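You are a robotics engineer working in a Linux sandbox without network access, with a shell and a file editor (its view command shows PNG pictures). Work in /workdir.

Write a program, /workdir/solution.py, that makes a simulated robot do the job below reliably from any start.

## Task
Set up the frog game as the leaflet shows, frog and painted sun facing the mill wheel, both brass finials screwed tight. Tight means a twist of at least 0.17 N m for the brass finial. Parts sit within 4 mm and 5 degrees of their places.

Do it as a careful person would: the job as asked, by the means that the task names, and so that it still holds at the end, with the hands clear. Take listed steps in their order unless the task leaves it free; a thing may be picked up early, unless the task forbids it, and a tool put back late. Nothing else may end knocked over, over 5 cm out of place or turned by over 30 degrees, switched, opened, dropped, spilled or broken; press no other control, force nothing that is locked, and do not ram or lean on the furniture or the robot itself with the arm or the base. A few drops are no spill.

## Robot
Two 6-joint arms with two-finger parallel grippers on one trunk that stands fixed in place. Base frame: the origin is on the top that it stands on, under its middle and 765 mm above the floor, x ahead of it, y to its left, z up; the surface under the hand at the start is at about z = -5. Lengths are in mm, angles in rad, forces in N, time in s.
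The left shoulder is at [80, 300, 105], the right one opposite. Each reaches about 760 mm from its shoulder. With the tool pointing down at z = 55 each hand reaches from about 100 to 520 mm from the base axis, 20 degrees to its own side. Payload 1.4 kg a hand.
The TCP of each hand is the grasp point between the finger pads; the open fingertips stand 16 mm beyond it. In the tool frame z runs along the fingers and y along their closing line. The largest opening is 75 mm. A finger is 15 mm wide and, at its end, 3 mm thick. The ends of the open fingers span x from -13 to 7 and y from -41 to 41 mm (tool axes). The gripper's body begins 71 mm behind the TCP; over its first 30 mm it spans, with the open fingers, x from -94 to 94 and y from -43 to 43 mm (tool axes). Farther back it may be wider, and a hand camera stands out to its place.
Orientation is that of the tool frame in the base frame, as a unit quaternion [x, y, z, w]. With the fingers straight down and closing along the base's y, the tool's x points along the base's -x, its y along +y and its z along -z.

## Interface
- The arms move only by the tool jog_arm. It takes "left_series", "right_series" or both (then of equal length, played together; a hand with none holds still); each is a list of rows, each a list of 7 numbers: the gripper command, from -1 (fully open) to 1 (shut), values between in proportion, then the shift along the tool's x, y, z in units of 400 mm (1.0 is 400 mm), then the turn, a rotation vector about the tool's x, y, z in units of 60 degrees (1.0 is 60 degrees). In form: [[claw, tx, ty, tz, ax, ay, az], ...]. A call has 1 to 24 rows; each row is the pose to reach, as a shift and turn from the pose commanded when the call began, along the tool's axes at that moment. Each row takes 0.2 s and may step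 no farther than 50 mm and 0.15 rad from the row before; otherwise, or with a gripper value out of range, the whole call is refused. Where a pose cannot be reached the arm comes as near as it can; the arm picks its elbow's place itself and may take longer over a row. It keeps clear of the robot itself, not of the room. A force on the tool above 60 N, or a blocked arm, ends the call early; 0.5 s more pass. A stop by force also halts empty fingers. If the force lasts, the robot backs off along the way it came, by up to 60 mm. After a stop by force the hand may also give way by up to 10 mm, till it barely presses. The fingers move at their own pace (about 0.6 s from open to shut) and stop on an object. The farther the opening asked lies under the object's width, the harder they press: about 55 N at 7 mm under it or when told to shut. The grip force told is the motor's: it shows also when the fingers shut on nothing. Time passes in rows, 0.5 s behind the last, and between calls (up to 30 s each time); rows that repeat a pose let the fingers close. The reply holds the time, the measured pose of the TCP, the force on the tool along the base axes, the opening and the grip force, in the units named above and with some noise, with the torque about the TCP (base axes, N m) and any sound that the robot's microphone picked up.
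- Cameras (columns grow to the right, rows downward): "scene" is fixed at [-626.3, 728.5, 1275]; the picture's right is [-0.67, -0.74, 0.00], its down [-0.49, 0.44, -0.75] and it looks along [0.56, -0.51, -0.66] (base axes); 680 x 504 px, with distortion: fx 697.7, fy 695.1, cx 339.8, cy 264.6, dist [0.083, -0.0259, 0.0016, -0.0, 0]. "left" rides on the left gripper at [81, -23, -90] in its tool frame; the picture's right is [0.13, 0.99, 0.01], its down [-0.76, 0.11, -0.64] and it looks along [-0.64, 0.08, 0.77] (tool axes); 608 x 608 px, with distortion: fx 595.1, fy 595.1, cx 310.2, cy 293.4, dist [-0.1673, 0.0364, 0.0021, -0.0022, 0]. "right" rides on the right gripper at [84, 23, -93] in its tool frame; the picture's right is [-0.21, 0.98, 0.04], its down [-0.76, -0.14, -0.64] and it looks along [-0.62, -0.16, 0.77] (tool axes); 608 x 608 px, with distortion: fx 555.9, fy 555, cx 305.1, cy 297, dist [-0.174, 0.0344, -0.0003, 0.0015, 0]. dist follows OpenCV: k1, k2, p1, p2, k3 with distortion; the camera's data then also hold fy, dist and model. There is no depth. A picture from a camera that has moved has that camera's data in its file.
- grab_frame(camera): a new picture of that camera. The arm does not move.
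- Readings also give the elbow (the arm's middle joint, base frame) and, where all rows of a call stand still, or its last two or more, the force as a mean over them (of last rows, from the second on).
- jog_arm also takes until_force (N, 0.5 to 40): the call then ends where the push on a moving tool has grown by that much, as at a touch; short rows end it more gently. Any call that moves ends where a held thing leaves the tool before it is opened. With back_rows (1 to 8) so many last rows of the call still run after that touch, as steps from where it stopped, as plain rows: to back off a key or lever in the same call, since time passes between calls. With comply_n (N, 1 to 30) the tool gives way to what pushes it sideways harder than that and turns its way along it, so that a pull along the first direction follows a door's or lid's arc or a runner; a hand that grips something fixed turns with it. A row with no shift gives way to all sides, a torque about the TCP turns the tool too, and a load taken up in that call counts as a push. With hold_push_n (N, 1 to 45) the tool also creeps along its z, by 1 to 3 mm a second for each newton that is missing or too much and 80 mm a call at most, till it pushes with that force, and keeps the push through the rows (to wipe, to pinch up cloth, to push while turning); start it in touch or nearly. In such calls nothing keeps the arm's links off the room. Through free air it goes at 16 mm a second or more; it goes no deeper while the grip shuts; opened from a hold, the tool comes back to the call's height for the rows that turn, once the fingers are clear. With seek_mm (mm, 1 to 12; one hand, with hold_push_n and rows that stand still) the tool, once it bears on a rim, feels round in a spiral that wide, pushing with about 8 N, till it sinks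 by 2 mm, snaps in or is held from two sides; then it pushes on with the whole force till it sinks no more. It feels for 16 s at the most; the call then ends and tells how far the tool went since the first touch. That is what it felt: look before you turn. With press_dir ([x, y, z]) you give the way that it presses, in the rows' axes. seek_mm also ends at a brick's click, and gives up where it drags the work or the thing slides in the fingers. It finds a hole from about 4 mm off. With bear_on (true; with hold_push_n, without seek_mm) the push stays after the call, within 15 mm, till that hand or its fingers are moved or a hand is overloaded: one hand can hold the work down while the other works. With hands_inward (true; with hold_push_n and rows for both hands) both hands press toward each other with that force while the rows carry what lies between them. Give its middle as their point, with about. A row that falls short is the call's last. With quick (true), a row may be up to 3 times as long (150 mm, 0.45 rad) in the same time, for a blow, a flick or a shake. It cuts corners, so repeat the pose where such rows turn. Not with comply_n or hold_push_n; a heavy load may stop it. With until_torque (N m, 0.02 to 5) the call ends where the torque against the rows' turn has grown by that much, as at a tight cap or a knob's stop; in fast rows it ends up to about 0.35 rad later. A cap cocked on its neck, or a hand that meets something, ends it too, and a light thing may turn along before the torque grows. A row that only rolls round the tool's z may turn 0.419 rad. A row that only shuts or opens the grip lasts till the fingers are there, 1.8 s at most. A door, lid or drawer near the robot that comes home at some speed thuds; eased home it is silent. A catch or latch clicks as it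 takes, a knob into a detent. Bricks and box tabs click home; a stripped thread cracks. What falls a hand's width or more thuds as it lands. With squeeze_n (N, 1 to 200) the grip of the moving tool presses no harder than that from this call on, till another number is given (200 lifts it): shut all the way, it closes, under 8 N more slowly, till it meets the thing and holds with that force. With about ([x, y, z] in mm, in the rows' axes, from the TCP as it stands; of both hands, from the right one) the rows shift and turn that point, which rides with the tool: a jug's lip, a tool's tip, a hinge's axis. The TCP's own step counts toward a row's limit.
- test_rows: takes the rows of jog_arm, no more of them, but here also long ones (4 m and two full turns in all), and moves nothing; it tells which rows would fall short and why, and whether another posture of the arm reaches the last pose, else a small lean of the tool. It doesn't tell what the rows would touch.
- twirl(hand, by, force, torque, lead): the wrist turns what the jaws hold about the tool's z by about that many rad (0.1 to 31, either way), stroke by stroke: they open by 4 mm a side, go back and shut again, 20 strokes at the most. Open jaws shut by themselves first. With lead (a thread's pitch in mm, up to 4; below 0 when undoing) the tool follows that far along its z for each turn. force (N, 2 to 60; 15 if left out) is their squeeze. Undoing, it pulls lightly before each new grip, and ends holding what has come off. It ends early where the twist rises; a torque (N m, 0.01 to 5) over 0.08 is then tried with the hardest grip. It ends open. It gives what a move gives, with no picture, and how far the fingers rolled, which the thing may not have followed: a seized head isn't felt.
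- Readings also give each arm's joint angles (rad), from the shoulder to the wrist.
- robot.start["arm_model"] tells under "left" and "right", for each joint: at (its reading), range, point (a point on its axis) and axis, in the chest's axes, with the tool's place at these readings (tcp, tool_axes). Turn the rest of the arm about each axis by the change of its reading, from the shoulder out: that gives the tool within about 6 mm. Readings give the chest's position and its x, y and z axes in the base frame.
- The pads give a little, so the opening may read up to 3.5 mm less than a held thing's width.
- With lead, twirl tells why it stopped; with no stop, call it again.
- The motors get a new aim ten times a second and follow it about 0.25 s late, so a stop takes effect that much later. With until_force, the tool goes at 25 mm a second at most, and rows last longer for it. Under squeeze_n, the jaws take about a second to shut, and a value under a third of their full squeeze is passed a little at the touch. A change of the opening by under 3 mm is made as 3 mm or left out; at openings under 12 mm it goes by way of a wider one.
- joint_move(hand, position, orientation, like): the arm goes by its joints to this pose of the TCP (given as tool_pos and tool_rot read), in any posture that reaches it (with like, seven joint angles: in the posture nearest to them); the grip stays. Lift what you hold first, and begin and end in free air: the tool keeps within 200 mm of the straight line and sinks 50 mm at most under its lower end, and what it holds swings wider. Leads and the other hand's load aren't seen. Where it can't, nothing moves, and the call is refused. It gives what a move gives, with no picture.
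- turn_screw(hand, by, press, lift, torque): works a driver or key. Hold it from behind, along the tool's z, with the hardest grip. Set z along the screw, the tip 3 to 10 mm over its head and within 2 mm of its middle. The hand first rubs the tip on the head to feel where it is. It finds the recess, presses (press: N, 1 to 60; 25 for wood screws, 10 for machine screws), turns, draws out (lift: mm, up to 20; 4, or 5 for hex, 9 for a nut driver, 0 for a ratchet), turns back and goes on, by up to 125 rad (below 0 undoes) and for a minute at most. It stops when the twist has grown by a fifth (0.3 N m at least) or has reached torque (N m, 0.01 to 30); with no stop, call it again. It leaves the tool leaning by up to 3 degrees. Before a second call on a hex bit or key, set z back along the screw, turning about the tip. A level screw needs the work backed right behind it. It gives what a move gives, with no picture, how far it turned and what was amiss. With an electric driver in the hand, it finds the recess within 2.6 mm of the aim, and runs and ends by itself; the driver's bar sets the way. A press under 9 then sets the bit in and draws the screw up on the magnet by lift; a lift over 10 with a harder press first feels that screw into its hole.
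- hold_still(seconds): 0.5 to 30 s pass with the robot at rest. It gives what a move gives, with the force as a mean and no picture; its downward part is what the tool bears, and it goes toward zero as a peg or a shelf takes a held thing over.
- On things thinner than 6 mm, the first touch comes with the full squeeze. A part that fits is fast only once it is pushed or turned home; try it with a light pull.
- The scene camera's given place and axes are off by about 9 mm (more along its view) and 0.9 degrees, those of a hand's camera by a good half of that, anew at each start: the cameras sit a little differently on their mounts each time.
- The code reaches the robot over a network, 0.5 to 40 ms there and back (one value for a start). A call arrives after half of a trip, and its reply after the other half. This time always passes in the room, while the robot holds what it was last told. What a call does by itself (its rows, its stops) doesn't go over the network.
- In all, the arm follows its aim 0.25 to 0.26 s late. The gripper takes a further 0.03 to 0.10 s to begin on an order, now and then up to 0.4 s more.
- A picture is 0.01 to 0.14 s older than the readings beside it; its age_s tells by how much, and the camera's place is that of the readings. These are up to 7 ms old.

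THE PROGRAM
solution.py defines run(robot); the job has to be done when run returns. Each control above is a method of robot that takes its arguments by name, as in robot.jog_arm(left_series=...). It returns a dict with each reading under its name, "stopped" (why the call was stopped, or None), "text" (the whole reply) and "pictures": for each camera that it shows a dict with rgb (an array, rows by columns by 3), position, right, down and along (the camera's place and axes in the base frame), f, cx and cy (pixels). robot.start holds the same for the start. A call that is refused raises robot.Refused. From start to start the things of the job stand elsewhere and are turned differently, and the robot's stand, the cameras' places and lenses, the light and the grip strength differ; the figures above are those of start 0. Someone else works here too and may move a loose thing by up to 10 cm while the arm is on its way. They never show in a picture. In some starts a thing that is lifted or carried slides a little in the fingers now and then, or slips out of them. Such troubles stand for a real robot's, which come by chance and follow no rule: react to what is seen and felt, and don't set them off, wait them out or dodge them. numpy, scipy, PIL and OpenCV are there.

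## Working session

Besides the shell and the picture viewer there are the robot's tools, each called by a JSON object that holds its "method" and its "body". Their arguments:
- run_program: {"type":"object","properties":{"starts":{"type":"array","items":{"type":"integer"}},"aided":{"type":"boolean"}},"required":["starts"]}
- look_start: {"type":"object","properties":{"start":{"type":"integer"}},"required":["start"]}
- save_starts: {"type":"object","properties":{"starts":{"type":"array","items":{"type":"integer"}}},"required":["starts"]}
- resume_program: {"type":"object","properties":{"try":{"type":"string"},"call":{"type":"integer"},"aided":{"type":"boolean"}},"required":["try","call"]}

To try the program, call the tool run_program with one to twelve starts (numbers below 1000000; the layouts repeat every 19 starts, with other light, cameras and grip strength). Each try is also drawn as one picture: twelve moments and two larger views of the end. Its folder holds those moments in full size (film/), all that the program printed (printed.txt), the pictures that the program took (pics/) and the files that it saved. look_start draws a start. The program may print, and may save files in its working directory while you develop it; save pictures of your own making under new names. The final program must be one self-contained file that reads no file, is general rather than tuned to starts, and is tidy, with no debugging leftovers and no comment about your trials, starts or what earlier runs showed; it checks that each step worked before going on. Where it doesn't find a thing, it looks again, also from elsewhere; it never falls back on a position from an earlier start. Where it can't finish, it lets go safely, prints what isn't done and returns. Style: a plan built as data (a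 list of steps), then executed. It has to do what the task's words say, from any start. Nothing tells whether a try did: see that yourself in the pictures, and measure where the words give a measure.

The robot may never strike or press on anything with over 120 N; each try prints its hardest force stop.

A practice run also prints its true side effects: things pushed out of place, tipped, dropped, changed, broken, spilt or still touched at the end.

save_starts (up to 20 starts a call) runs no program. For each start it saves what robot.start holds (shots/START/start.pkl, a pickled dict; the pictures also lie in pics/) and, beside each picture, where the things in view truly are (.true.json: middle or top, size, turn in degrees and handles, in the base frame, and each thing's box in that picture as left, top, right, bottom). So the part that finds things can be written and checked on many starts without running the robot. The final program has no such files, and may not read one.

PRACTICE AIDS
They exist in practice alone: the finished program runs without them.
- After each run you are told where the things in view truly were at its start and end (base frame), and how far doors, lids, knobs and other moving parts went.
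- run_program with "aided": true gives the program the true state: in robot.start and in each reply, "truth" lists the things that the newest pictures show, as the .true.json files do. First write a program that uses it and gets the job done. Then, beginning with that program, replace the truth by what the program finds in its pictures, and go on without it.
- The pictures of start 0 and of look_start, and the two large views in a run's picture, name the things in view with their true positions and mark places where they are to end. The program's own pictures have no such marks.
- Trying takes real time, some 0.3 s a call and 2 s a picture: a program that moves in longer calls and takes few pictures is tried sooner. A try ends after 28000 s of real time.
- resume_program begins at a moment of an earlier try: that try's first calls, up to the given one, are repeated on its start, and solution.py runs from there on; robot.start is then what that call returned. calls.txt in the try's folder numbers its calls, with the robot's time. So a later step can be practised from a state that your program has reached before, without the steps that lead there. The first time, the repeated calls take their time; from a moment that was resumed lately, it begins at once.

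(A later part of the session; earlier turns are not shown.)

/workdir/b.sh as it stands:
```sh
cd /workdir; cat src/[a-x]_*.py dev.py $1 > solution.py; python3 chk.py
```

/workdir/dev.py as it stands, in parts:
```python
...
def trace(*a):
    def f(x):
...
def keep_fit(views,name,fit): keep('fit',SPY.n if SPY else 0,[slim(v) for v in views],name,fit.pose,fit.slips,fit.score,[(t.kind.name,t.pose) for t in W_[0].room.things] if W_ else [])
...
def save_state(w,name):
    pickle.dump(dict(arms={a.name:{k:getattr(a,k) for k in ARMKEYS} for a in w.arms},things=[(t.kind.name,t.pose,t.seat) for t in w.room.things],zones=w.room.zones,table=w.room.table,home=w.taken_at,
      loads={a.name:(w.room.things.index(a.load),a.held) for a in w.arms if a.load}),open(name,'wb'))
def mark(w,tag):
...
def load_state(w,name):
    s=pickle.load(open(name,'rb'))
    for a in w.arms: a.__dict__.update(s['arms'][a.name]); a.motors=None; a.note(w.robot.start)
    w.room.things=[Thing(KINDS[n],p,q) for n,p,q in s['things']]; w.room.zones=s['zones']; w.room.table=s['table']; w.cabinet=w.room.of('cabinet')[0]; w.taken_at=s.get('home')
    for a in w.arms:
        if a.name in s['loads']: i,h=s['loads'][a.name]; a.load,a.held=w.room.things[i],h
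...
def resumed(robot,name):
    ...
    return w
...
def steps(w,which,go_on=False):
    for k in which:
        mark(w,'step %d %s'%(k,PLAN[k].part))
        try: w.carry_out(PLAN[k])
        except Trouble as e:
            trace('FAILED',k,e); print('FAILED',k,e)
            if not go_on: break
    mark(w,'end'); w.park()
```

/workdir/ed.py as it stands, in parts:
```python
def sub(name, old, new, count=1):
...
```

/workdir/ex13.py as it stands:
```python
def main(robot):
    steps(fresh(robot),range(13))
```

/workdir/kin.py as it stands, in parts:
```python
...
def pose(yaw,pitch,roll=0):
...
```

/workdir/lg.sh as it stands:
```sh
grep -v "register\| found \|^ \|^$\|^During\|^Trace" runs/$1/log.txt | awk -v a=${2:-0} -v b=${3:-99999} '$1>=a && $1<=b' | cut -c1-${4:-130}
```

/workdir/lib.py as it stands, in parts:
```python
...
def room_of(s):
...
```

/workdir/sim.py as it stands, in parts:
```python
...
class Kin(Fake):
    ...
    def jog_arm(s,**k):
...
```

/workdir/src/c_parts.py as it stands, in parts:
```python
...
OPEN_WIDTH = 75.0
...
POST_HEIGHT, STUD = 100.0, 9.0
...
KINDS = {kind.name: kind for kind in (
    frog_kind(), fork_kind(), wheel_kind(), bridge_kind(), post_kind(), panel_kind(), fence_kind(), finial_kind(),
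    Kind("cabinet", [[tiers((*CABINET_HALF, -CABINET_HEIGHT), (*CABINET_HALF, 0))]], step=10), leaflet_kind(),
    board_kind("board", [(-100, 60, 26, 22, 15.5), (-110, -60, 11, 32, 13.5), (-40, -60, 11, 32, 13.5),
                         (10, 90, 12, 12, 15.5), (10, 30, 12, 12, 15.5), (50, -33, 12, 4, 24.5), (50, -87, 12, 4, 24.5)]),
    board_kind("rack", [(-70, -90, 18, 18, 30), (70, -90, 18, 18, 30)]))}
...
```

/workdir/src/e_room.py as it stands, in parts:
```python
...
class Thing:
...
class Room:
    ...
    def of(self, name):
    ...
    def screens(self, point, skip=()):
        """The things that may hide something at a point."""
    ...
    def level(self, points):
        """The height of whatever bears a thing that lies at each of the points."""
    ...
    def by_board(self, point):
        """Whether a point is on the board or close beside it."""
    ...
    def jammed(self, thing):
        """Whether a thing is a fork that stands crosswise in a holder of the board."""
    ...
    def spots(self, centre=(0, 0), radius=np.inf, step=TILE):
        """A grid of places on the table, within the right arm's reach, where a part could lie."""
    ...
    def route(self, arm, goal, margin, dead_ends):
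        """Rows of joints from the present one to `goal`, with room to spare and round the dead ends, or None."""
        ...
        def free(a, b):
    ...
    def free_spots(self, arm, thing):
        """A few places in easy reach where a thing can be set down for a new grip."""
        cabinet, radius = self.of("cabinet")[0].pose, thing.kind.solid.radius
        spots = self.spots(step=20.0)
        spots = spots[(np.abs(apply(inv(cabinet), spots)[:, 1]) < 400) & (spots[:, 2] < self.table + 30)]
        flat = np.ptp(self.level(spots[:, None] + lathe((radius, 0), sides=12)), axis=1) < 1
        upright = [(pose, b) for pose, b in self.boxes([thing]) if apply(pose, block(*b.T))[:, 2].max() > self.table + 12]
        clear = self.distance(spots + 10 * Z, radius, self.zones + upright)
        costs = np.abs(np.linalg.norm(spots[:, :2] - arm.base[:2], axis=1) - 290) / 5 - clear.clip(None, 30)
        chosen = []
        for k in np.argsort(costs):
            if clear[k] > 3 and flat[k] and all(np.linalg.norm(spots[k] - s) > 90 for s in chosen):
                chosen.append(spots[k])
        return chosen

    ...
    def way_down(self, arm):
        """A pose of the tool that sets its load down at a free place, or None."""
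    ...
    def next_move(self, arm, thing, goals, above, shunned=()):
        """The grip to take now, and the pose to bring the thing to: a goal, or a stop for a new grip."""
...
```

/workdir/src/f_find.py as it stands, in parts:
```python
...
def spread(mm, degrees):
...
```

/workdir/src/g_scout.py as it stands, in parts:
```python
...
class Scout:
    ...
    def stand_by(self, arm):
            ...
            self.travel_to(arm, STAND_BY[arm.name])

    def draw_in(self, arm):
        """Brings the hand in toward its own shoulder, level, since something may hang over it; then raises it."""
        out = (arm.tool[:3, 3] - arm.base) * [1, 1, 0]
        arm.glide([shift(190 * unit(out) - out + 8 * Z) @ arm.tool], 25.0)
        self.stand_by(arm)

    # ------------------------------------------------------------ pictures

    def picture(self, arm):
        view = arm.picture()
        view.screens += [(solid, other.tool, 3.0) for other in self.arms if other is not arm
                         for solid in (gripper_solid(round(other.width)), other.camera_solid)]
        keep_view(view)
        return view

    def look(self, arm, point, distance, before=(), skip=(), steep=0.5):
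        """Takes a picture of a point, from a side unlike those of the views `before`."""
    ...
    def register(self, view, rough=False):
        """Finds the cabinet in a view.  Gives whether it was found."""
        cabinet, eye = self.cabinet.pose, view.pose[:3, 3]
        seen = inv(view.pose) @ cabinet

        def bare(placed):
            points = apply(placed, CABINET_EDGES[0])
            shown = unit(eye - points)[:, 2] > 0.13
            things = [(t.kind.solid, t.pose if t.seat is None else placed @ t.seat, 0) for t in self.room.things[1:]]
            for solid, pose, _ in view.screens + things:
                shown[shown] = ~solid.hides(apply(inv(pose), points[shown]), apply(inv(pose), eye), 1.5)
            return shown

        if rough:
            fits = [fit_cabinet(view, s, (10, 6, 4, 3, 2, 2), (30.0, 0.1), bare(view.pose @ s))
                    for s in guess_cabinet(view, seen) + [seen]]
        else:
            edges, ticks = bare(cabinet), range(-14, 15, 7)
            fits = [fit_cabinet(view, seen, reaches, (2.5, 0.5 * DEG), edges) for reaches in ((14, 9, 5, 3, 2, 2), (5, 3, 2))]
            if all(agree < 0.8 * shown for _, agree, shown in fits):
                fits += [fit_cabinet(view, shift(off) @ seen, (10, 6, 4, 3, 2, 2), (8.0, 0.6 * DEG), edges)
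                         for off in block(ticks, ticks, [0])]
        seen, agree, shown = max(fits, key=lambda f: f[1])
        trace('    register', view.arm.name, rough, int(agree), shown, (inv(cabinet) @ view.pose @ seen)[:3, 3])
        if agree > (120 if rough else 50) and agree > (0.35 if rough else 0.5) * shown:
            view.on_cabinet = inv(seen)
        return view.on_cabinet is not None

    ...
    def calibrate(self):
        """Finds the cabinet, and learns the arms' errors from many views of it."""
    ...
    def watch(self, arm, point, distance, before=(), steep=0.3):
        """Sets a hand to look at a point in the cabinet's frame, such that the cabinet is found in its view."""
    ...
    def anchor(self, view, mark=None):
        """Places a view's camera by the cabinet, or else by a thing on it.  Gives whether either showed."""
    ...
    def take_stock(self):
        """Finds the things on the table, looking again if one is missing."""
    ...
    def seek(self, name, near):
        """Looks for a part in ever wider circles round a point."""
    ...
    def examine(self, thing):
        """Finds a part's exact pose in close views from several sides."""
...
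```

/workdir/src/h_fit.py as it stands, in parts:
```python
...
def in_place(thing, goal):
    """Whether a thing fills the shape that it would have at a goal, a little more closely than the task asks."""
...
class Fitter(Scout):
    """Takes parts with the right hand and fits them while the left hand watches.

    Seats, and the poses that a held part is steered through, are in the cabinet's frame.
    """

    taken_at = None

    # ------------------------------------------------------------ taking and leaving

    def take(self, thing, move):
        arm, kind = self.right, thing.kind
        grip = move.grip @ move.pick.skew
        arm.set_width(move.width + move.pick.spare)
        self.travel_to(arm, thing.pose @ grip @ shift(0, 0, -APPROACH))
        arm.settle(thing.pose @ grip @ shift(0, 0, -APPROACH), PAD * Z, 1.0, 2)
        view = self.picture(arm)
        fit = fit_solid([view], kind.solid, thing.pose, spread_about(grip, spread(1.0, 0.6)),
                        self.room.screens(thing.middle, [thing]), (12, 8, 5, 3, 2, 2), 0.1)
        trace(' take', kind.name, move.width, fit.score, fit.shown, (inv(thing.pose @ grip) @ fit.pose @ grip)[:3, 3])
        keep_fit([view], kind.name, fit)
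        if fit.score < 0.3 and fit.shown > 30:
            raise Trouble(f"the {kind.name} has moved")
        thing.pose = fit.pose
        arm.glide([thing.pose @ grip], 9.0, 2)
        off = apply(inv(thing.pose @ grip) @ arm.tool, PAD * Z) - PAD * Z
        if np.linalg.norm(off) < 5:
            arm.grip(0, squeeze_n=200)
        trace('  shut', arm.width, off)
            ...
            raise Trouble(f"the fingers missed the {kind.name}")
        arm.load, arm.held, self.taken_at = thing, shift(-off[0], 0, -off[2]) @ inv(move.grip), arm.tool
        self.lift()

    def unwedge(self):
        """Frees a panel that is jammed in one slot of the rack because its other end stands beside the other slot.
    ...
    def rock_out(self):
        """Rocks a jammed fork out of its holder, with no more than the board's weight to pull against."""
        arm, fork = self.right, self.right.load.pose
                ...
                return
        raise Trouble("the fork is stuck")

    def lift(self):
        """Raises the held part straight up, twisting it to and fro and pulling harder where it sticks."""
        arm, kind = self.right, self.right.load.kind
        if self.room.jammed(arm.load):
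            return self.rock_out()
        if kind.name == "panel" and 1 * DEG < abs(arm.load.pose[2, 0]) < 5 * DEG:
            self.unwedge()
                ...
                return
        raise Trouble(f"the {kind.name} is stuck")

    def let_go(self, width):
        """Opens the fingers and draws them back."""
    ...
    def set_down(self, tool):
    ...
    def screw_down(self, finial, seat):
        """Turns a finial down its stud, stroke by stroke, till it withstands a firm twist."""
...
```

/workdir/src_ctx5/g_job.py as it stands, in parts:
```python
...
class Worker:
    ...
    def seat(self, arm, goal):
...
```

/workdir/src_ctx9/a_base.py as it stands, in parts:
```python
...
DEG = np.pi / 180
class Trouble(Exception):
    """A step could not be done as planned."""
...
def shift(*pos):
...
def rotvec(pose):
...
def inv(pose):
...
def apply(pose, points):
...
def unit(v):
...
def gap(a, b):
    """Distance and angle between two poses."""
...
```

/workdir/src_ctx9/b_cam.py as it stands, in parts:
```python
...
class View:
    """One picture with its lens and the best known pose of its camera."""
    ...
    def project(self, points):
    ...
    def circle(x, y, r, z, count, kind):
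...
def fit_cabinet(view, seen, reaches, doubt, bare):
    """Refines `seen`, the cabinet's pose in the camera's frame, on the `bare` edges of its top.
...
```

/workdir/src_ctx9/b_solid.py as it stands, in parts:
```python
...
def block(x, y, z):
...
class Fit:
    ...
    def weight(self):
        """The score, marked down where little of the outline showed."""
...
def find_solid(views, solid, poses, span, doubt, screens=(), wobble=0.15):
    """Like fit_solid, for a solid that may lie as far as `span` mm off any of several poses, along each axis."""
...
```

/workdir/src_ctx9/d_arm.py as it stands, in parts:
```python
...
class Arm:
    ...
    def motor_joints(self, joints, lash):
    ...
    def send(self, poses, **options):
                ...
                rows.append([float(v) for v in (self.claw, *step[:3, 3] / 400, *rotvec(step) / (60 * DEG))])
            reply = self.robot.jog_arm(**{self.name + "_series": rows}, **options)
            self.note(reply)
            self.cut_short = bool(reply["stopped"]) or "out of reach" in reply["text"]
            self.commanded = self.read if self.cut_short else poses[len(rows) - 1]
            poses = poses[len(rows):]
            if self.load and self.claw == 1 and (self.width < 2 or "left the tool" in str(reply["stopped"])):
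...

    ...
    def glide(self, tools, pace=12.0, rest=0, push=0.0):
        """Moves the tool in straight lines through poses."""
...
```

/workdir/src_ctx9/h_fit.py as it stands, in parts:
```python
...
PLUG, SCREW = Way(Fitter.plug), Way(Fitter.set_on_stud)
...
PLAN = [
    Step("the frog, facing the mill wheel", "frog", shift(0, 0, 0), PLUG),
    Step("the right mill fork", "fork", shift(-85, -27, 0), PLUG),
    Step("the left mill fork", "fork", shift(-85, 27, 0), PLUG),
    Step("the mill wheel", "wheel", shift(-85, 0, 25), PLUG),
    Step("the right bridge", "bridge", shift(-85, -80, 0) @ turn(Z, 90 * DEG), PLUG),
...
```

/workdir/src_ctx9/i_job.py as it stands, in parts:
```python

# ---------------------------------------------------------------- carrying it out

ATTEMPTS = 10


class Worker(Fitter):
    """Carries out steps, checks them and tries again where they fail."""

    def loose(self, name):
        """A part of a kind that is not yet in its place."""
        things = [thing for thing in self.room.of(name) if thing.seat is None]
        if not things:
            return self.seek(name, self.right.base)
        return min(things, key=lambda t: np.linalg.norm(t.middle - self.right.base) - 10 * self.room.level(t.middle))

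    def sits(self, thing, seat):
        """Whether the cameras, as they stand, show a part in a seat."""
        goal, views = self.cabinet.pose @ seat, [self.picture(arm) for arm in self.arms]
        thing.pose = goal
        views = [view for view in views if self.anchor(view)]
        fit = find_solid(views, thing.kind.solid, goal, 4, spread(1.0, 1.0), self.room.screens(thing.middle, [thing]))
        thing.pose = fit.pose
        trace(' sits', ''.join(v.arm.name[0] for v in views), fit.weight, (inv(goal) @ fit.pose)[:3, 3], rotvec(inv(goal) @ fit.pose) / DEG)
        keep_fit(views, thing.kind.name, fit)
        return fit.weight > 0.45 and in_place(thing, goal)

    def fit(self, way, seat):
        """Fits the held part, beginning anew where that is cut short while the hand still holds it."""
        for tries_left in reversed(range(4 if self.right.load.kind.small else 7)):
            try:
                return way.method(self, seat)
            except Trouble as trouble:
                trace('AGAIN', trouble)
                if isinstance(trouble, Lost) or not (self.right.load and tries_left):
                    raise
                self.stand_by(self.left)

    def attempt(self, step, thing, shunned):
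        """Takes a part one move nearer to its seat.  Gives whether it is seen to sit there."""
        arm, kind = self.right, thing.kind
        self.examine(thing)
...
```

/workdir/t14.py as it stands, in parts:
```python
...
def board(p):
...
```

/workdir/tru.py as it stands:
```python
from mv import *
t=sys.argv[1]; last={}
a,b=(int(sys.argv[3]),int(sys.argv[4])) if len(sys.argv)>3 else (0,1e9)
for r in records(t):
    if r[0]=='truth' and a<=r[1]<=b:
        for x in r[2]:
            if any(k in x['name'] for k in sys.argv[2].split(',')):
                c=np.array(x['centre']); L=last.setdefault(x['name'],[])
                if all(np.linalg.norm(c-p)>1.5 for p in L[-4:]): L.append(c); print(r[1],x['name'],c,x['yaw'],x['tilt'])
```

```bash
cd /workdir && cat > e2.py <<'E'
from ed import *
sub('g_','''            if all(agree < 0.8 * shown for _, agree, shown in fits):
                fits += [fit_cabinet(view, shift(off) @ seen, (10, 6, 4, 3, 2, 2), (8.0, 0.6 * DEG), edges)
                         for off in block(ticks, ticks, [0])]
''','''            _, agree, shown = max(fits, key=lambda f: f[1])
            if agree < 0.8 * shown:
                wider = [fit_cabinet(view, shift(off) @ seen, (10, 6, 4, 3, 2, 2), (8.0, 0.6 * DEG), edges)
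                         for off in block(ticks, ticks, [0])]
                fits += [fit for fit in wider if fit[1] > 1.2 * agree]
''')
sub('d_','''            reply = self.robot.jog_arm(**{self.name + "_series": rows}, **options)
''','''            try:
                reply = self.robot.jog_arm(**{self.name + "_series": rows}, **options)
            except self.robot.Refused as refusal:
                raise Trouble(f"a move is refused ({refusal})") from refusal
''')
open('src/i_job.py','w').write('''

# ---------------------------------------------------------------- carrying it out

ATTEMPTS, REVIEWS = 10, 2


class Worker(Fitter):
    """Carries out steps, checks them and tries again where they fail."""

    def loose(self, name):
        """A part of a kind that is not yet in its place."""
        things = [thing for thing in self.room.of(name) if thing.seat is None]
        if not things:
            return self.seek(name, [*self.room.of("board"), self.cabinet][0].middle)
        return min(things, key=lambda t: np.linalg.norm(t.middle - self.right.base) - 10 * self.room.level(t.middle))

    def sight(self, thing, seat, views):
        """Fits a part to the views, starting from a seat."""
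        thing.pose = goal = self.cabinet.pose @ seat
        fit = find_solid(views, thing.kind.solid, goal, 4, spread(1.0, 1.0), self.room.screens(thing.middle, [thing]))
        thing.pose = fit.pose
        trace(' sits', thing.kind.name, ''.join(v.arm.name[0] for v in views), fit.weight, int(fit.shown), in_place(thing, goal), (inv(goal) @ fit.pose)[:3, 3], rotvec(inv(goal) @ fit.pose) / DEG)
        keep_fit(views, thing.kind.name, fit)
        return fit

    def sits(self, thing, seat):
        """Whether the cameras, as they stand, show a part in a seat."""
        views = [view for view in map(self.picture, self.arms) if self.anchor(view)]
        return self.sight(thing, seat, views).weight > 0.45 and in_place(thing, self.cabinet.pose @ seat)

    def put_aside(self, thing):
        """Moves a part away from the board, onto the bare table."""
        self.examine(thing)
        stops = [stop for stop in self.room.stops(self.right, thing, thing.rests, 12) if not self.room.by_board(stop[:3, 3])]
        if stops:
            move = self.room.next_move(self.right, thing, np.array(stops), [thing.kind.rise])
            self.take(thing, move)
            self.set_down(move.pose @ move.grip)

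    def attempt(self, step, thing, shunned):
        """Takes a part one move nearer to its seat.  Gives whether it is seen to sit there."""
        arm, kind = self.right, thing.kind
        self.examine(thing)
        if step.way is SCREW and gap(thing.pose, self.cabinet.pose @ step.seat)[0] < 1.5 * STUD:
            self.screw_down(thing, step.seat)
            self.examine(thing)
            return in_place(thing, self.cabinet.pose @ step.seat)
        if in_place(thing, self.cabinet.pose @ step.seat):
            return True
        for wheel in self.room.of("wheel"):
            if self.room.jammed(thing) and self.room.by_board(wheel.middle):
                self.put_aside(wheel)  # It would roll off the shaken board.
        seats = [step.seat @ twin for twin in kind.twins]
        goals = np.array([self.cabinet.pose @ seat @ goal for goal in step.way.goals for seat in seats])
        move = self.room.next_move(arm, thing, goals, step.way.above or [kind.rise], shunned)
        trace(' move', move.goal, move.cost, move.pick.cost)
        shunned.append(thing.pose @ move.grip)
        self.take(thing, move)
        shunned.pop()
        if move.goal is None:
            self.set_down(move.pose @ move.grip)
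            return False
        mark(self, 'held')
        self.fit(step.way, seats[move.goal % len(seats)])
        return step.way is not SCREW and self.sits(thing, step.seat)

    def fit(self, way, seat):
        """Fits the held part, beginning anew where that is cut short while the hand still holds it."""
        for tries_left in reversed(range(4 if self.right.load.kind.small else 7)):
            try:
                return way.method(self, seat)
            except Trouble as trouble:
                trace('AGAIN', trouble)
                if isinstance(trouble, Lost) or not (self.right.load and tries_left):
                    raise
                self.stand_by(self.left)

    def free_hand(self):
        """Puts down what the hand still holds: at a free place, or else where it was taken from."""
        arm = self.right
        if arm.load:
            self.stand_by(self.left)
            tool = self.room.way_down(arm) if arm.load.kind.small else None
            self.set_down(self.taken_from @ inv(arm.held) if tool is None else tool)

    def miss_part(self, thing, seat):
        """Strikes a lost part from the room, and notes where it may stand: where it last stood, or in its seat."""
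        stood = self.taken_from if thing is self.right.load else thing.pose
        self.room.things.remove(thing)
        self.room.haunts = [Thing(thing.kind, pose) for pose in (stood, self.cabinet.pose @ seat)]
        if thing is self.right.load:
            with contextlib.suppress(Trouble):
                self.let_go(OPEN_WIDTH / 2)

    def carry_out(self, step):
        thing, missing, shunned, why = None, None, [], "it does not go in"
        for _ in range(ATTEMPTS):
            try:
                self.free_hand()
                if missing:
                    found = self.seek(missing.kind.name, missing.middle)
                    thing, missing = found if missing is thing else thing, None
                thing = thing or self.loose(step.part)
                if self.attempt(step, thing, shunned):
                    thing.seat, thing.pose = step.seat, self.cabinet.pose @ step.seat
                    return
            except Lost as lost:
                trace('LOST', lost)
                missing, why = lost.thing, lost
                self.miss_part(missing, step.seat)
            except Trouble as trouble:
                trace('TROUBLE', trouble)
                why = trouble
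        raise Trouble(why)

    def review(self, plan):
        """Looks the game over from several sides.  Gives the steps whose parts are seen to have left their seats."""
        views, undone = [], []
        self.stand_by(self.left)
        for _ in range(4):
            views.append(self.watch(self.right, 30 * Z, 380, views, 0.45))
            self.anchor(views[-1])
        for step in plan:
            thing, = (thing for thing in self.room.things if thing.seat is step.seat)
            fit, goal = self.sight(thing, step.seat, views), self.cabinet.pose @ step.seat
            if fit.shown > 150 and (fit.score < 0.25 or fit.score > 0.6 and not in_place(thing, goal)):
                thing.seat = None
                undone.append(step)
            thing.pose = goal
        return undone

    def park(self):
        for action in (self.free_hand, lambda: self.stand_by(self.left), lambda: self.stand_by(self.right)):
            with contextlib.suppress(Trouble):
                action()


def run(robot):
    worker, to_do = Worker(robot), list(PLAN)
    try:
        worker.calibrate()
        worker.take_stock()
        for _ in range(REVIEWS):
            while to_do:
                worker.carry_out(to_do[0])
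                to_do.pop(0)
            to_do = worker.review(PLAN)
            if not to_do:
                break
    except Exception as trouble:
        print(f"Stopped: {trouble}.")
    worker.park()
    print("Not done: " + "; ".join(step.words for step in to_do) if to_do else "The frog game is set up.")
''')
sub('h_','    taken_at = None','    taken_from = None')
sub('h_','arm.load, arm.held, self.taken_at = thing, shift(-off[0], 0, -off[2]) @ inv(move.grip), arm.tool','arm.load, arm.held, self.taken_from = thing, shift(-off[0], 0, -off[2]) @ inv(move.grip), thing.pose')
s=open('dev.py').read().replace('w.taken_at','w.taken_from').replace("""    mark(w,'end'); w.park()""","""    else:
        if k==12:
            mark(w,'review'); u=[s.words for s in w.review(PLAN)]; trace('REVIEW',u); print('review',u)
    mark(w,'end'); w.park()""").replace("w.room.things=[Thing(KINDS[n],p,q) for","w.room.things=[Thing(KINDS[n],p,None if q is None else [x.seat for x in PLAN if x.part==n and np.allclose(x.seat,q)][0]) for")
open('dev.py','w').write(s)
E
python3 e2.py && sh b.sh ex13.py; cat chk.py | head -20
```

```text
ATTR? min 1331
ATTR? min 977
ATTR? clip 1332
import dis,builtins,runpy,ast,re
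src=open('solution.py').read(); g=runpy.run_path('solution.py')
def walk(c):
    for i in dis.get_instructions(c):
        if i.opname=='LOAD_GLOBAL' and i.argval not in g and not hasattr(builtins,i.argval): print('UNDEFINED',i.argval,c.co_name)
    for k in c.co_consts:
        if hasattr(k,'co_code'): walk(k)
walk(compile(src,'s','exec'))
T=ast.parse(src); defined={n.attr for n in ast.walk(T) if isinstance(n,ast.Attribute) and isinstance(n.ctx,ast.Store)}|{n.name for n in ast.walk(T) if isinstance(n,ast.FunctionDef)}|{x.id for c in ast.walk(T) if isinstance(c,ast.ClassDef) for n in c.body if isinstance(n,(ast.AnnAssign,ast.Assign)) for x in ast.walk(n) if isinstance(x,ast.Name)}
for n in ast.walk(T):
    if isinstance(n,ast.Attribute) and (getattr(n.value,'id',None) or getattr(n.value,'attr',None)) in('self','arm','room','thing','kind','move','view','step','right','left','fit','worker') and n.attr not in defined and n.attr not in('__dict__',): print('ATTR?',n.attr,n.lineno)
```

```bash
cd /workdir && cat > e3.py <<'E'
from ed import *
sub('h_','''        self.lift()

''','''        gripped = arm.tool
        if not (self.rock_out() if self.room.jammed(thing) else self.lift()):
            arm.glide([gripped], 5.0)
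            self.let_go(move.width + move.pick.spare)
            raise Trouble(f"the {kind.name} is stuck")

''')
sub('h_','''        if self.room.jammed(arm.load):
            return self.rock_out()
''','')
sub('h_','''                return
        raise Trouble("the fork is stuck")''','''                return True
        return False''')
sub('h_','''                return
        raise Trouble(f"the {kind.name} is stuck")''','''                return True
        return False''')
sub('h_','''"""Rocks a jammed fork out of its holder, with no more than the board's weight to pull against."""''','''"""Rocks a jammed fork in its holder, pulling against the board's weight.  Gives whether it came free."""''')
sub('h_','''"""Raises the held part straight up, twisting it to and fro and pulling harder where it sticks."""''','''"""Raises the held part, twisting it to and fro and pulling harder where it sticks.  Gives whether it came free."""''')
E
python3 e3.py; cat > ex17.py <<'E'
def main(robot):
    steps(resumed(robot,'047_start39/s320.pkl'),[2,3])
E
sh b.sh ex17.py
```

```text
ATTR? min 1331
ATTR? min 977
ATTR? clip 1332
```

{"method": "resume_program", "body": {"try": "047_start39", "call": 320, "aided": true}}

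```text
start 39: the program ran to its end; ended at 1040 s after 185 calls; force stops 0; side effects: none; picture: runs/049_start39/film.png
truly, at the start (base frame, mm): frog game cabinet middle [439.0, -249.0, 31.0], turned -98.0 degrees; grooved post middle [267.0, -34.0, 78.0], turned 88.0 degrees; side fence middle [340.0, 84.0, 64.0], turned -92.0 degrees; mill fork middle [380.0, -435.0, 34.0], turned 88.0 degrees; arched bridge middle [214.0, -658.0, 17.0], turned 60.0 degrees; grooved post middle [407.0, -38.0, 78.0], turned 88.0 degrees; side fence middle [338.0, 24.0, 64.0], turned -92.0 degrees; mill fork middle [367.0, -517.0, 35.0], turned 180.0 degrees; arched bridge middle [476.0, -636.0, 17.0], turned -3.0 degrees; sun panel middle [342.0, 144.0, 77.0], turned 178.0 degrees; mill wheel middle [345.0, -660.0, 25.0], turned 146.0 degrees; brass frog middle [513.0, -569.0, 42.0], turned -38.0 degrees; brass finial middle [358.0, -570.0, 25.0], turned -170.0 degrees; brass finial middle [407.0, -501.0, 25.0], turned 26.0 degrees; crown capper middle [387.0, 438.0, 185.0], turned 0.0 degrees; unsealed sauce bottle middle [567.0, 286.0, 107.0], turned -26.0 degrees
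truly, at the end (base frame, mm): frog game cabinet middle [439.0, -249.0, 31.0], turned -98.0 degrees; grooved post middle [267.0, -34.0, 78.0], turned 88.0 degrees; side fence middle [340.0, 84.0, 64.0], turned -92.0 degrees; mill fork middle [351.0, -265.0, 73.0], turned 83.0 degrees; arched bridge middle [213.0, -657.0, 17.0], turned 60.0 degrees; grooved post middle [407.0, -38.0, 78.0], turned 88.0 degrees; side fence middle [338.0, 24.0, 64.0], turned -92.0 degrees; mill fork middle [359.0, -211.0, 73.0], turned -98.0 degrees; arched bridge middle [475.0, -636.0, 17.0], turned -3.0 degrees; sun panel middle [342.0, 144.0, 77.0], turned 178.0 degrees; mill wheel middle [355.0, -237.0, 86.0], turned 82.0 degrees; brass frog middle [436.0, -249.0, 81.0], turned -98.0 degrees; brass finial middle [357.0, -569.0, 25.0], turned -170.0 degrees; brass finial middle [407.0, -501.0, 25.0], turned 26.0 degrees; frog board middle [356.0, -546.0, 16.0], turned -90.0 degrees; fence board middle [340.0, 54.0, 19.0], turned -92.0 degrees
```

```bash
cd /workdir && sh lg.sh 049_start39 0 9999 110 | grep -v "locate 1\|hover"; python3 tru.py 049_start39 wheel,"frog board"
```

```text
320 ## step 2 fork
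329  examine fork 0.60 383.23 (1.37 0.03) 2.81
336  examine wheel 0.60 865.11 (4.21 0.10) 2.18
341  take wheel 31 0.75 264.72 [0.4 -2.1 -0.3]
343   shut 26.80 [1.3 0.8 -2.8]
344   lift 0 [-0.6 1.1 -3.1]
345   weight 0.60 26.80
350   set down [-0.2 1.5 0.2]
353  move 1 0.55 0
356  take fork 12 0.70 120.75 [-0.1 -0.4 0.2]
358   shut 11.60 [-0.6 0.6 -1.4]
360   rock 0 1.07 11.60
362   rock 2 -0.44 11.60
364   rock 4 -1.32 11.60
366   rock 6 -2.03 11.60
368   rock 8 -2.05 11.60
370   rock 10 -2.63 11.60
372   rock 12 -2.34 11.60
374   rock 14 -1.44 11.60
376   rock 16 2.14 11.60
378   rock 18 2.30 11.60
380   rock 20 2.62 11.60
382   rock 22 3.02 11.60
384   rock 24 2.72 11.60
384 ## held
391   cabinet (0.58 0.00) (0.69 0.00) [6.0 6.0]
392    locate 3 [0.1, 0.1, 0.1] 0.58 269 [-0.3 -0.2 1.6] [0.0 4.0 0.0] 0.07
392    locate 8 [0.1, 0.1, 0.1] 0.60 265 [-0.6 -0.8 1.4] [0.7 0.6 7.0] 0.05
399    locate 8 [0.1, 0.1] 0.68 191 [-0.3 -0.2 0.0] [0.3 -3.6 0.3] 0.07
402    locate 8 [0.1, 0.1] 0.67 191 [0.3 -0.7 -0.6] [0.9 -2.8 6.5] 0.06
406   dip [0.5 0.2 0.1]
407   shaken [0.5 0.2 -0.1]
408   shaken [0.5 0.2 0.2]
409   shaken [0.5 0.2 0.2]
415    locate 8 [0.1, 0.1] 0.66 199 [-0.2 -0.0 -0.2] [0.1 -3.7 0.3] 0.05
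419   dip [-0.6 -0.0 -6.0]
423   lowered 3 [-0.8 0.5 0.8] [0.3 0.0 0.4]
428  sits fork rl 0.64 237 True [-0.4 0.0 -0.2] [0.2 0.4 -0.4]
428 ## step 3 wheel
437  examine wheel 0.58 882.74 (2.91 0.04) 1.36
437  move 17 0.78 0
442  take wheel 31 0.68 283.96 [-1.0 0.4 0.7]
444   shut 30.60 [-0.9 0.7 -0.4]
445   lift 0 [0.1 1.6 -2.2]
446   weight 0 30.60
446 ## held
453   cabinet (0.57 0.00) (0.41 0.00) [6.0 6.0]
454    locate 3 [0.1, 0.1, 0.1] 0.62 605 [-0.9 0.7 -1.2] [0.0 -7.8 -0.9] 0.23
454    locate 8 [0.1, 0.1, 0.1] 0.70 620 [-0.4 0.5 -1.4] [0.4 -7.5 -1.9] 0.43
454 AGAIN the wheel has slid in the fingers
462   cabinet (0.31 0.00) (0.71 0.00) [6.0 6.6]
463    locate 3 [0.1, 0.1, 0.1] 0.62 645 [0.4 -0.3 -0.5] [0.1 0.2 -0.7] 0.25
463    locate 8 [0.1, 0.1, 0.1] 0.65 643 [0.7 -0.3 -0.5] [-5.4 0.4 -2.2] 0.21
471    locate 8 [0.1, 0.1] 0.65 438 [0.4 -0.1 0.7] [-14.3 0.4 -2.7] 0.28
476    locate 8 [0.1, 0.1] 0.62 404 [-0.3 1.0 -0.8] [-9.5 0.5 -1.8] 0.16
480    locate 8 [0.1, 0.1] 0.61 429 [0.7 -1.8 -0.5] [-0.9 0.0 -0.2] 0.14
485    locate 8 [0.1, 0.1] 0.66 407 [0.2 1.1 -0.2] [-10.1 0.5 -2.0] 0.18
490    locate 8 [0.1, 0.1] 0.67 413 [0.5 -0.0 0.0] [-10.2 0.3 -2.1] 0.17
494   dip [0.1 0.5 -6.0]
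496   lowered 1 [0.1 1.2 -1.0] [0.2 -0.2 -0.0]
501  sits wheel rl 0.63 437 True [0.3 0.5 -1.4] [0.3 0.1 -0.1]
501 ## end
324 mill wheel [ 347. -657.   25.] 146.0 11
324 frog board [ 357. -547.   16.] -90.0 0
356 mill wheel [ -28. -568.   16.] 108.0 11
451 mill wheel [ 357. -239.  111.] 84.0 8
460 mill wheel [ 357. -240.  113.] 84.0 2
470 mill wheel [ 357. -238.  113.] 83.0 1
475 mill wheel [ 354. -237.  102.] 83.0 4
479 mill wheel [ 356. -239.  105.] 83.0 3
484 mill wheel [ 355. -236.  106.] 83.0 3
500 mill wheel [ 355. -237.   86.] 82.0 11
```

```bash
cd /workdir && sh lg.sh 049_start39 392 494 110 | grep "locate\|hover" | cut -c1-100; python3 mv.py 049_start39 250 392 402 471
```

```text
392    locate 3 [0.1, 0.1, 0.1] 0.58 269 [-0.3 -0.2 1.6] [0.0 4.0 0.0] 0.07
392    locate 8 [0.1, 0.1, 0.1] 0.60 265 [-0.6 -0.8 1.4] [0.7 0.6 7.0] 0.05
392    locate 15 [0.1, 0.1, 0.1] 0.57 275 [-0.3 -0.4 1.3] [0.9 0.8 0.7] 0.07
399    locate 1 [0.1, 0.1] 0.69 184 [-0.2 -0.2 0.1] [-0.0 -0.3 -0.0] 0.08
399    locate 8 [0.1, 0.1] 0.68 191 [-0.3 -0.2 0.0] [0.3 -3.6 0.3] 0.07
399   hover [0.1 -0.8 -0.3] [-0.3 0.0 0.1]
402    locate 1 [0.1, 0.1] 0.67 189 [0.0 0.1 0.1] [-0.0 -0.1 0.0] 0.05
402    locate 8 [0.1, 0.1] 0.67 191 [0.3 -0.7 -0.6] [0.9 -2.8 6.5] 0.06
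402   hover [0.0 -0.0 -0.8] [-0.1 0.3 0.2]
415    locate 1 [0.1, 0.1] 0.70 189 [-0.1 -0.0 -0.0] [-0.0 -0.2 -0.0] 0.03
415    locate 8 [0.1, 0.1] 0.66 199 [-0.2 -0.0 -0.2] [0.1 -3.7 0.3] 0.05
415   hover [0.3 -0.2 0.5] [-0.1 0.0 0.2]
454    locate 3 [0.1, 0.1, 0.1] 0.62 605 [-0.9 0.7 -1.2] [0.0 -7.8 -0.9] 0.23
454    locate 8 [0.1, 0.1, 0.1] 0.70 620 [-0.4 0.5 -1.4] [0.4 -7.5 -1.9] 0.43
454    locate 15 [0.1, 0.1, 0.1] 0.69 617 [-0.4 0.5 -1.5] [0.3 -7.4 -1.9] 0.41
463    locate 3 [0.1, 0.1, 0.1] 0.62 645 [0.4 -0.3 -0.5] [0.1 0.2 -0.7] 0.25
463    locate 8 [0.1, 0.1, 0.1] 0.65 643 [0.7 -0.3 -0.5] [-5.4 0.4 -2.2] 0.21
463    locate 15 [0.1, 0.1, 0.1] 0.66 648 [0.6 -0.3 -0.6] [-14.5 0.6 -3.4] 0.24
471    locate 1 [0.1, 0.1] 0.59 451 [0.1 -0.0 0.7] [0.0 -0.1 -0.1] 0.25
471    locate 8 [0.1, 0.1] 0.65 438 [0.4 -0.1 0.7] [-14.3 0.4 -2.7] 0.28
471   hover [2.2 0.1 7.1] [0.1 -1.4 -0.1]
476    locate 1 [0.1, 0.1] 0.60 419 [-0.5 1.1 -0.6] [0.0 0.1 -0.0] 0.09
476    locate 8 [0.1, 0.1] 0.62 404 [-0.3 1.0 -0.8] [-9.5 0.5 -1.8] 0.16
476   hover [-1.7 0.7 -3.4] [-0.3 0.6 0.1]
480    locate 1 [0.1, 0.1] 0.61 427 [0.8 -1.6 -0.2] [0.0 -0.1 -0.1] 0.24
480    locate 8 [0.1, 0.1] 0.61 429 [0.7 -1.8 -0.5] [-0.9 0.0 -0.2] 0.14
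480   hover [0.9 -1.0 -0.8] [-0.3 0.4 0.1]
485    locate 1 [0.1, 0.1] 0.60 417 [-0.1 1.1 -0.1] [0.0 0.1 -0.0] 0.11
485    locate 8 [0.1, 0.1] 0.66 407 [0.2 1.1 -0.2] [-10.1 0.5 -2.0] 0.18
485   hover [-0.4 1.7 0.3] [-0.1 0.1 0.1]
490    locate 1 [0.1, 0.1] 0.61 421 [0.2 0.2 0.2] [0.0 -0.1 -0.0] 0.15
490    locate 8 [0.1, 0.1] 0.67 413 [0.5 -0.0 0.0] [-10.2 0.3 -2.1] 0.17
490   hover [0.4 -0.5 -0.7] [-0.4 0.1 -0.1]
```

```bash
cd /workdir && python3 - <<'E'
from ed import *
sub('e_','spots = spots[(np.abs(apply(inv(cabinet), spots)[:, 1]) < 400) & (spots[:, 2] < self.table + 30)]','spots = spots[(np.abs(apply(inv(cabinet), spots)[:, 1]) < 400) & (spots[:, 0] > 0) & (spots[:, 2] < self.table + 30)]')
E
cat > t66.py <<'E'
from sim import *
for s in range(19):
    w=room_of(s); room=w.room; cab=w.cabinet.pose; out=[]
    def travel(arm,joints):
        if all(room.route(arm,joints,m,[]) is None for m in (18,7,5)): raise Trouble('no way')
        arm.motors=arm.motor_joints(joints,0)
    w.travel=travel; w.picture=lambda arm: type('V',(),dict(pose=arm.tool@arm.mount))
    if s==1:
        th=room.of('wheel')[0]; st=[x for x in room.stops(w.right,th,th.rests,12) if not room.by_board(x[:3,3])]; print(len(st),room.next_move(w.right,th,np.array(st),[23]).pose[:3,3])
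    jam=[room.jammed(t) for t in room.of('fork')]
    for st in PLAN:
        L=[t for t in room.of(st.part) if t.seat is None]
        if not L: room.things.append(Thing(KINDS[st.part],cab)); L=room.things[-1:]
        L[0].pose,L[0].seat=cab@st.seat,st.seat
    for name,p,d,n,skip,steep in [('rev',apply(cab,30*Z),380,4,w.cabinet,.45),('fol',apply(cab,-30*X),330,1,w.cabinet,.7)]+[(t.kind.name[:3],t.middle,150+1.2*t.kind.solid.radius,3,t,.5) for t in room.things if t.seat is not None]:
        V=[]
        try:
            for k in range(n): V.append(w.look(w.right,p,d,V,[skip],steep))
            if name in('rev','fol'): out.append(name+' '+' '.join('%d/%.1f'%(np.linalg.norm(v.pose[:3,3]-p),unit(v.pose[:3,3]-p)[2]) for v in V))
        except Trouble as e: out.append(name+' XX')
    print(s,jam,' '.join(out),flush=True)
E
timeout 570 python3 t66.py
```

```text
0 [False, False] rev 379/0.7 380/0.5 379/0.7 380/0.5 fol 330/0.7
180 [133.49  75.45  16.45]
1 [True, False] rev 380/0.6 379/0.6 379/0.6 380/0.7 fol 330/0.8
2 [False, False] rev 379/0.7 380/0.7 379/0.6 285/0.6 fol 330/0.7
3 [False, False] rev 284/0.6 285/0.6 285/0.5 284/0.6 fol 329/0.7
4 [False, False] rev 284/0.7 285/0.6 285/0.8 284/0.6 fol 330/0.9
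5 [False, False] rev 379/0.7 380/0.6 379/0.7 380/0.6 fol 330/0.8
6 [False, False] rev 284/0.7 285/0.6 285/0.7 284/0.6 fol 329/0.8
7 [False, False] rev 380/0.7 379/0.7 379/0.7 380/0.7 fol 330/0.7
8 [False, False] rev 380/0.7 380/0.5 284/0.6 380/0.8 fol 330/0.7
9 [False, False] rev 284/0.6 285/0.6 285/0.6 284/0.6 fol 329/0.8
10 [False, False] rev 284/0.7 285/0.6 285/0.5 284/0.6 fol 329/0.7
11 [False, False] rev 379/0.6 380/0.8 285/0.6 379/0.6 fol 329/0.7
12 [False, False] rev 380/0.7 379/0.8 379/0.9 380/0.7 fol 330/0.7
13 [False, False] rev 380/0.9 380/0.5 284/0.6 380/0.5 fol 330/0.8
14 [False, False] rev 285/0.6 284/0.6 284/0.6 285/0.7 fol 247/0.7
15 [False, False] rev 380/0.7 379/0.7 379/0.7 380/0.7 fol 330/0.7
16 [False, False] rev 379/0.7 380/0.7 380/0.7 379/0.7 fol 329/0.7
17 [False, False] rev 285/0.6 284/0.6 284/0.6 285/0.6 fol 330/0.7
18 [False, False] rev 379/0.7 380/0.7 380/0.7 379/0.7 fol 329/0.8
```

```bash
cd /workdir && cat > t67.py <<'E'
from lib import *
w=room_of(1); room=w.room; th=room.of('wheel')[0]; v=View(w.robot.start['pictures']['scene']); im=cv2.resize(v.rgb[...,::-1].copy(),None,fx=2,fy=2,interpolation=cv2.INTER_CUBIC)
for k,s in enumerate(room.free_spots(w.right,th)[:12]):
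    p=(v.project(s[None])[0]*2).astype(int); cv2.circle(im,tuple(p),5,(0,0,255) if room.by_board(s) else (0,255,0),-1); cv2.putText(im,str(k),tuple(p+6),0,.5,(255,255,0),1); print(k,s.round(0),end=' ')
cv2.imwrite('v/a.png',im[200:800,300:1200])
E
python3 t67.py
```

```text
0 [ 112. -587.    1.] 1 [121. -24.   1.] 2 [  13. -575.    1.] 3 [ 250. -120.    1.] 4 [ 144. -490.    1.] 5 [133.  75.   1.] 6 [ 238. -220.    1.] 7 [ 149. -128.    1.] 8 [   5. -473.    1.] 9 [ 218. -378.    1.] 10 [  49. -116.    1.] 11 [ 61. 145.   1.] 
```

View /workdir/v/a.png

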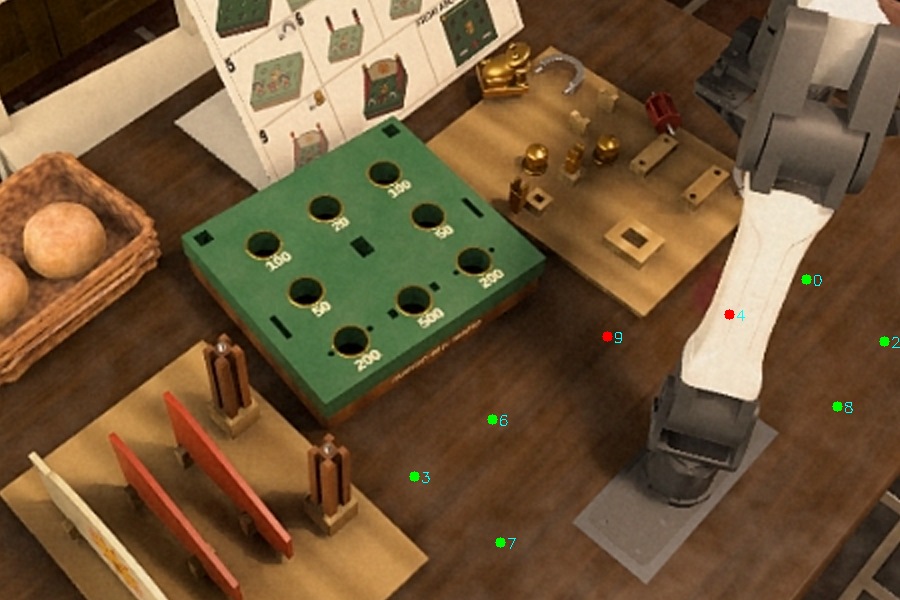

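```bash
cd /workdir && python3 - <<'E'
from ed import *
sub('e_','(spots[:, 0] > 0)','(spots[:, 0] > 40)')
sub('i_','thing.rests, 12)','thing.rests, 4)')
E
sh b.sh ex13.py; timeout 500 python3 t8.py 14 6 9 3 4 | cut -c1-200
```

```text
ATTR? min 1331
ATTR? min 977
ATTR? clip 1332
14 pan442:[6 25/43 3.4]x0 g6 fen343:[6 30/30 0.7]x65 g0 fen391:[6 30/30 0.7]x65 g0 n31 n31 9s
6 pan459:[6 35/47 3.2]x0 g5 fen369:[6 30/30 0.6]x65 g0 fen412:[6 30/30 0.7]x65 g0 n29 n27 7s
9 pan512:[6 25/43 3.6]x0 g6 fen422:[6 30/30 0.7]x65 g0 fen465:[6 30/30 0.7]x65 g0 n25 n25 5s
3 pan461:[6 30/43 3.3]x0 g5 fen378:[6 30/30 0.6]x65 g0 fen417:[6 30/30 0.7]x65 g0 n29 n31 9s
4 pan448:[6 25/41 3.4]x0 g5 fen354:[6 30/30 0.7]x65 g0 fen399:[6 30/30 0.7]x65 g0 n30 n31 10s
436
```

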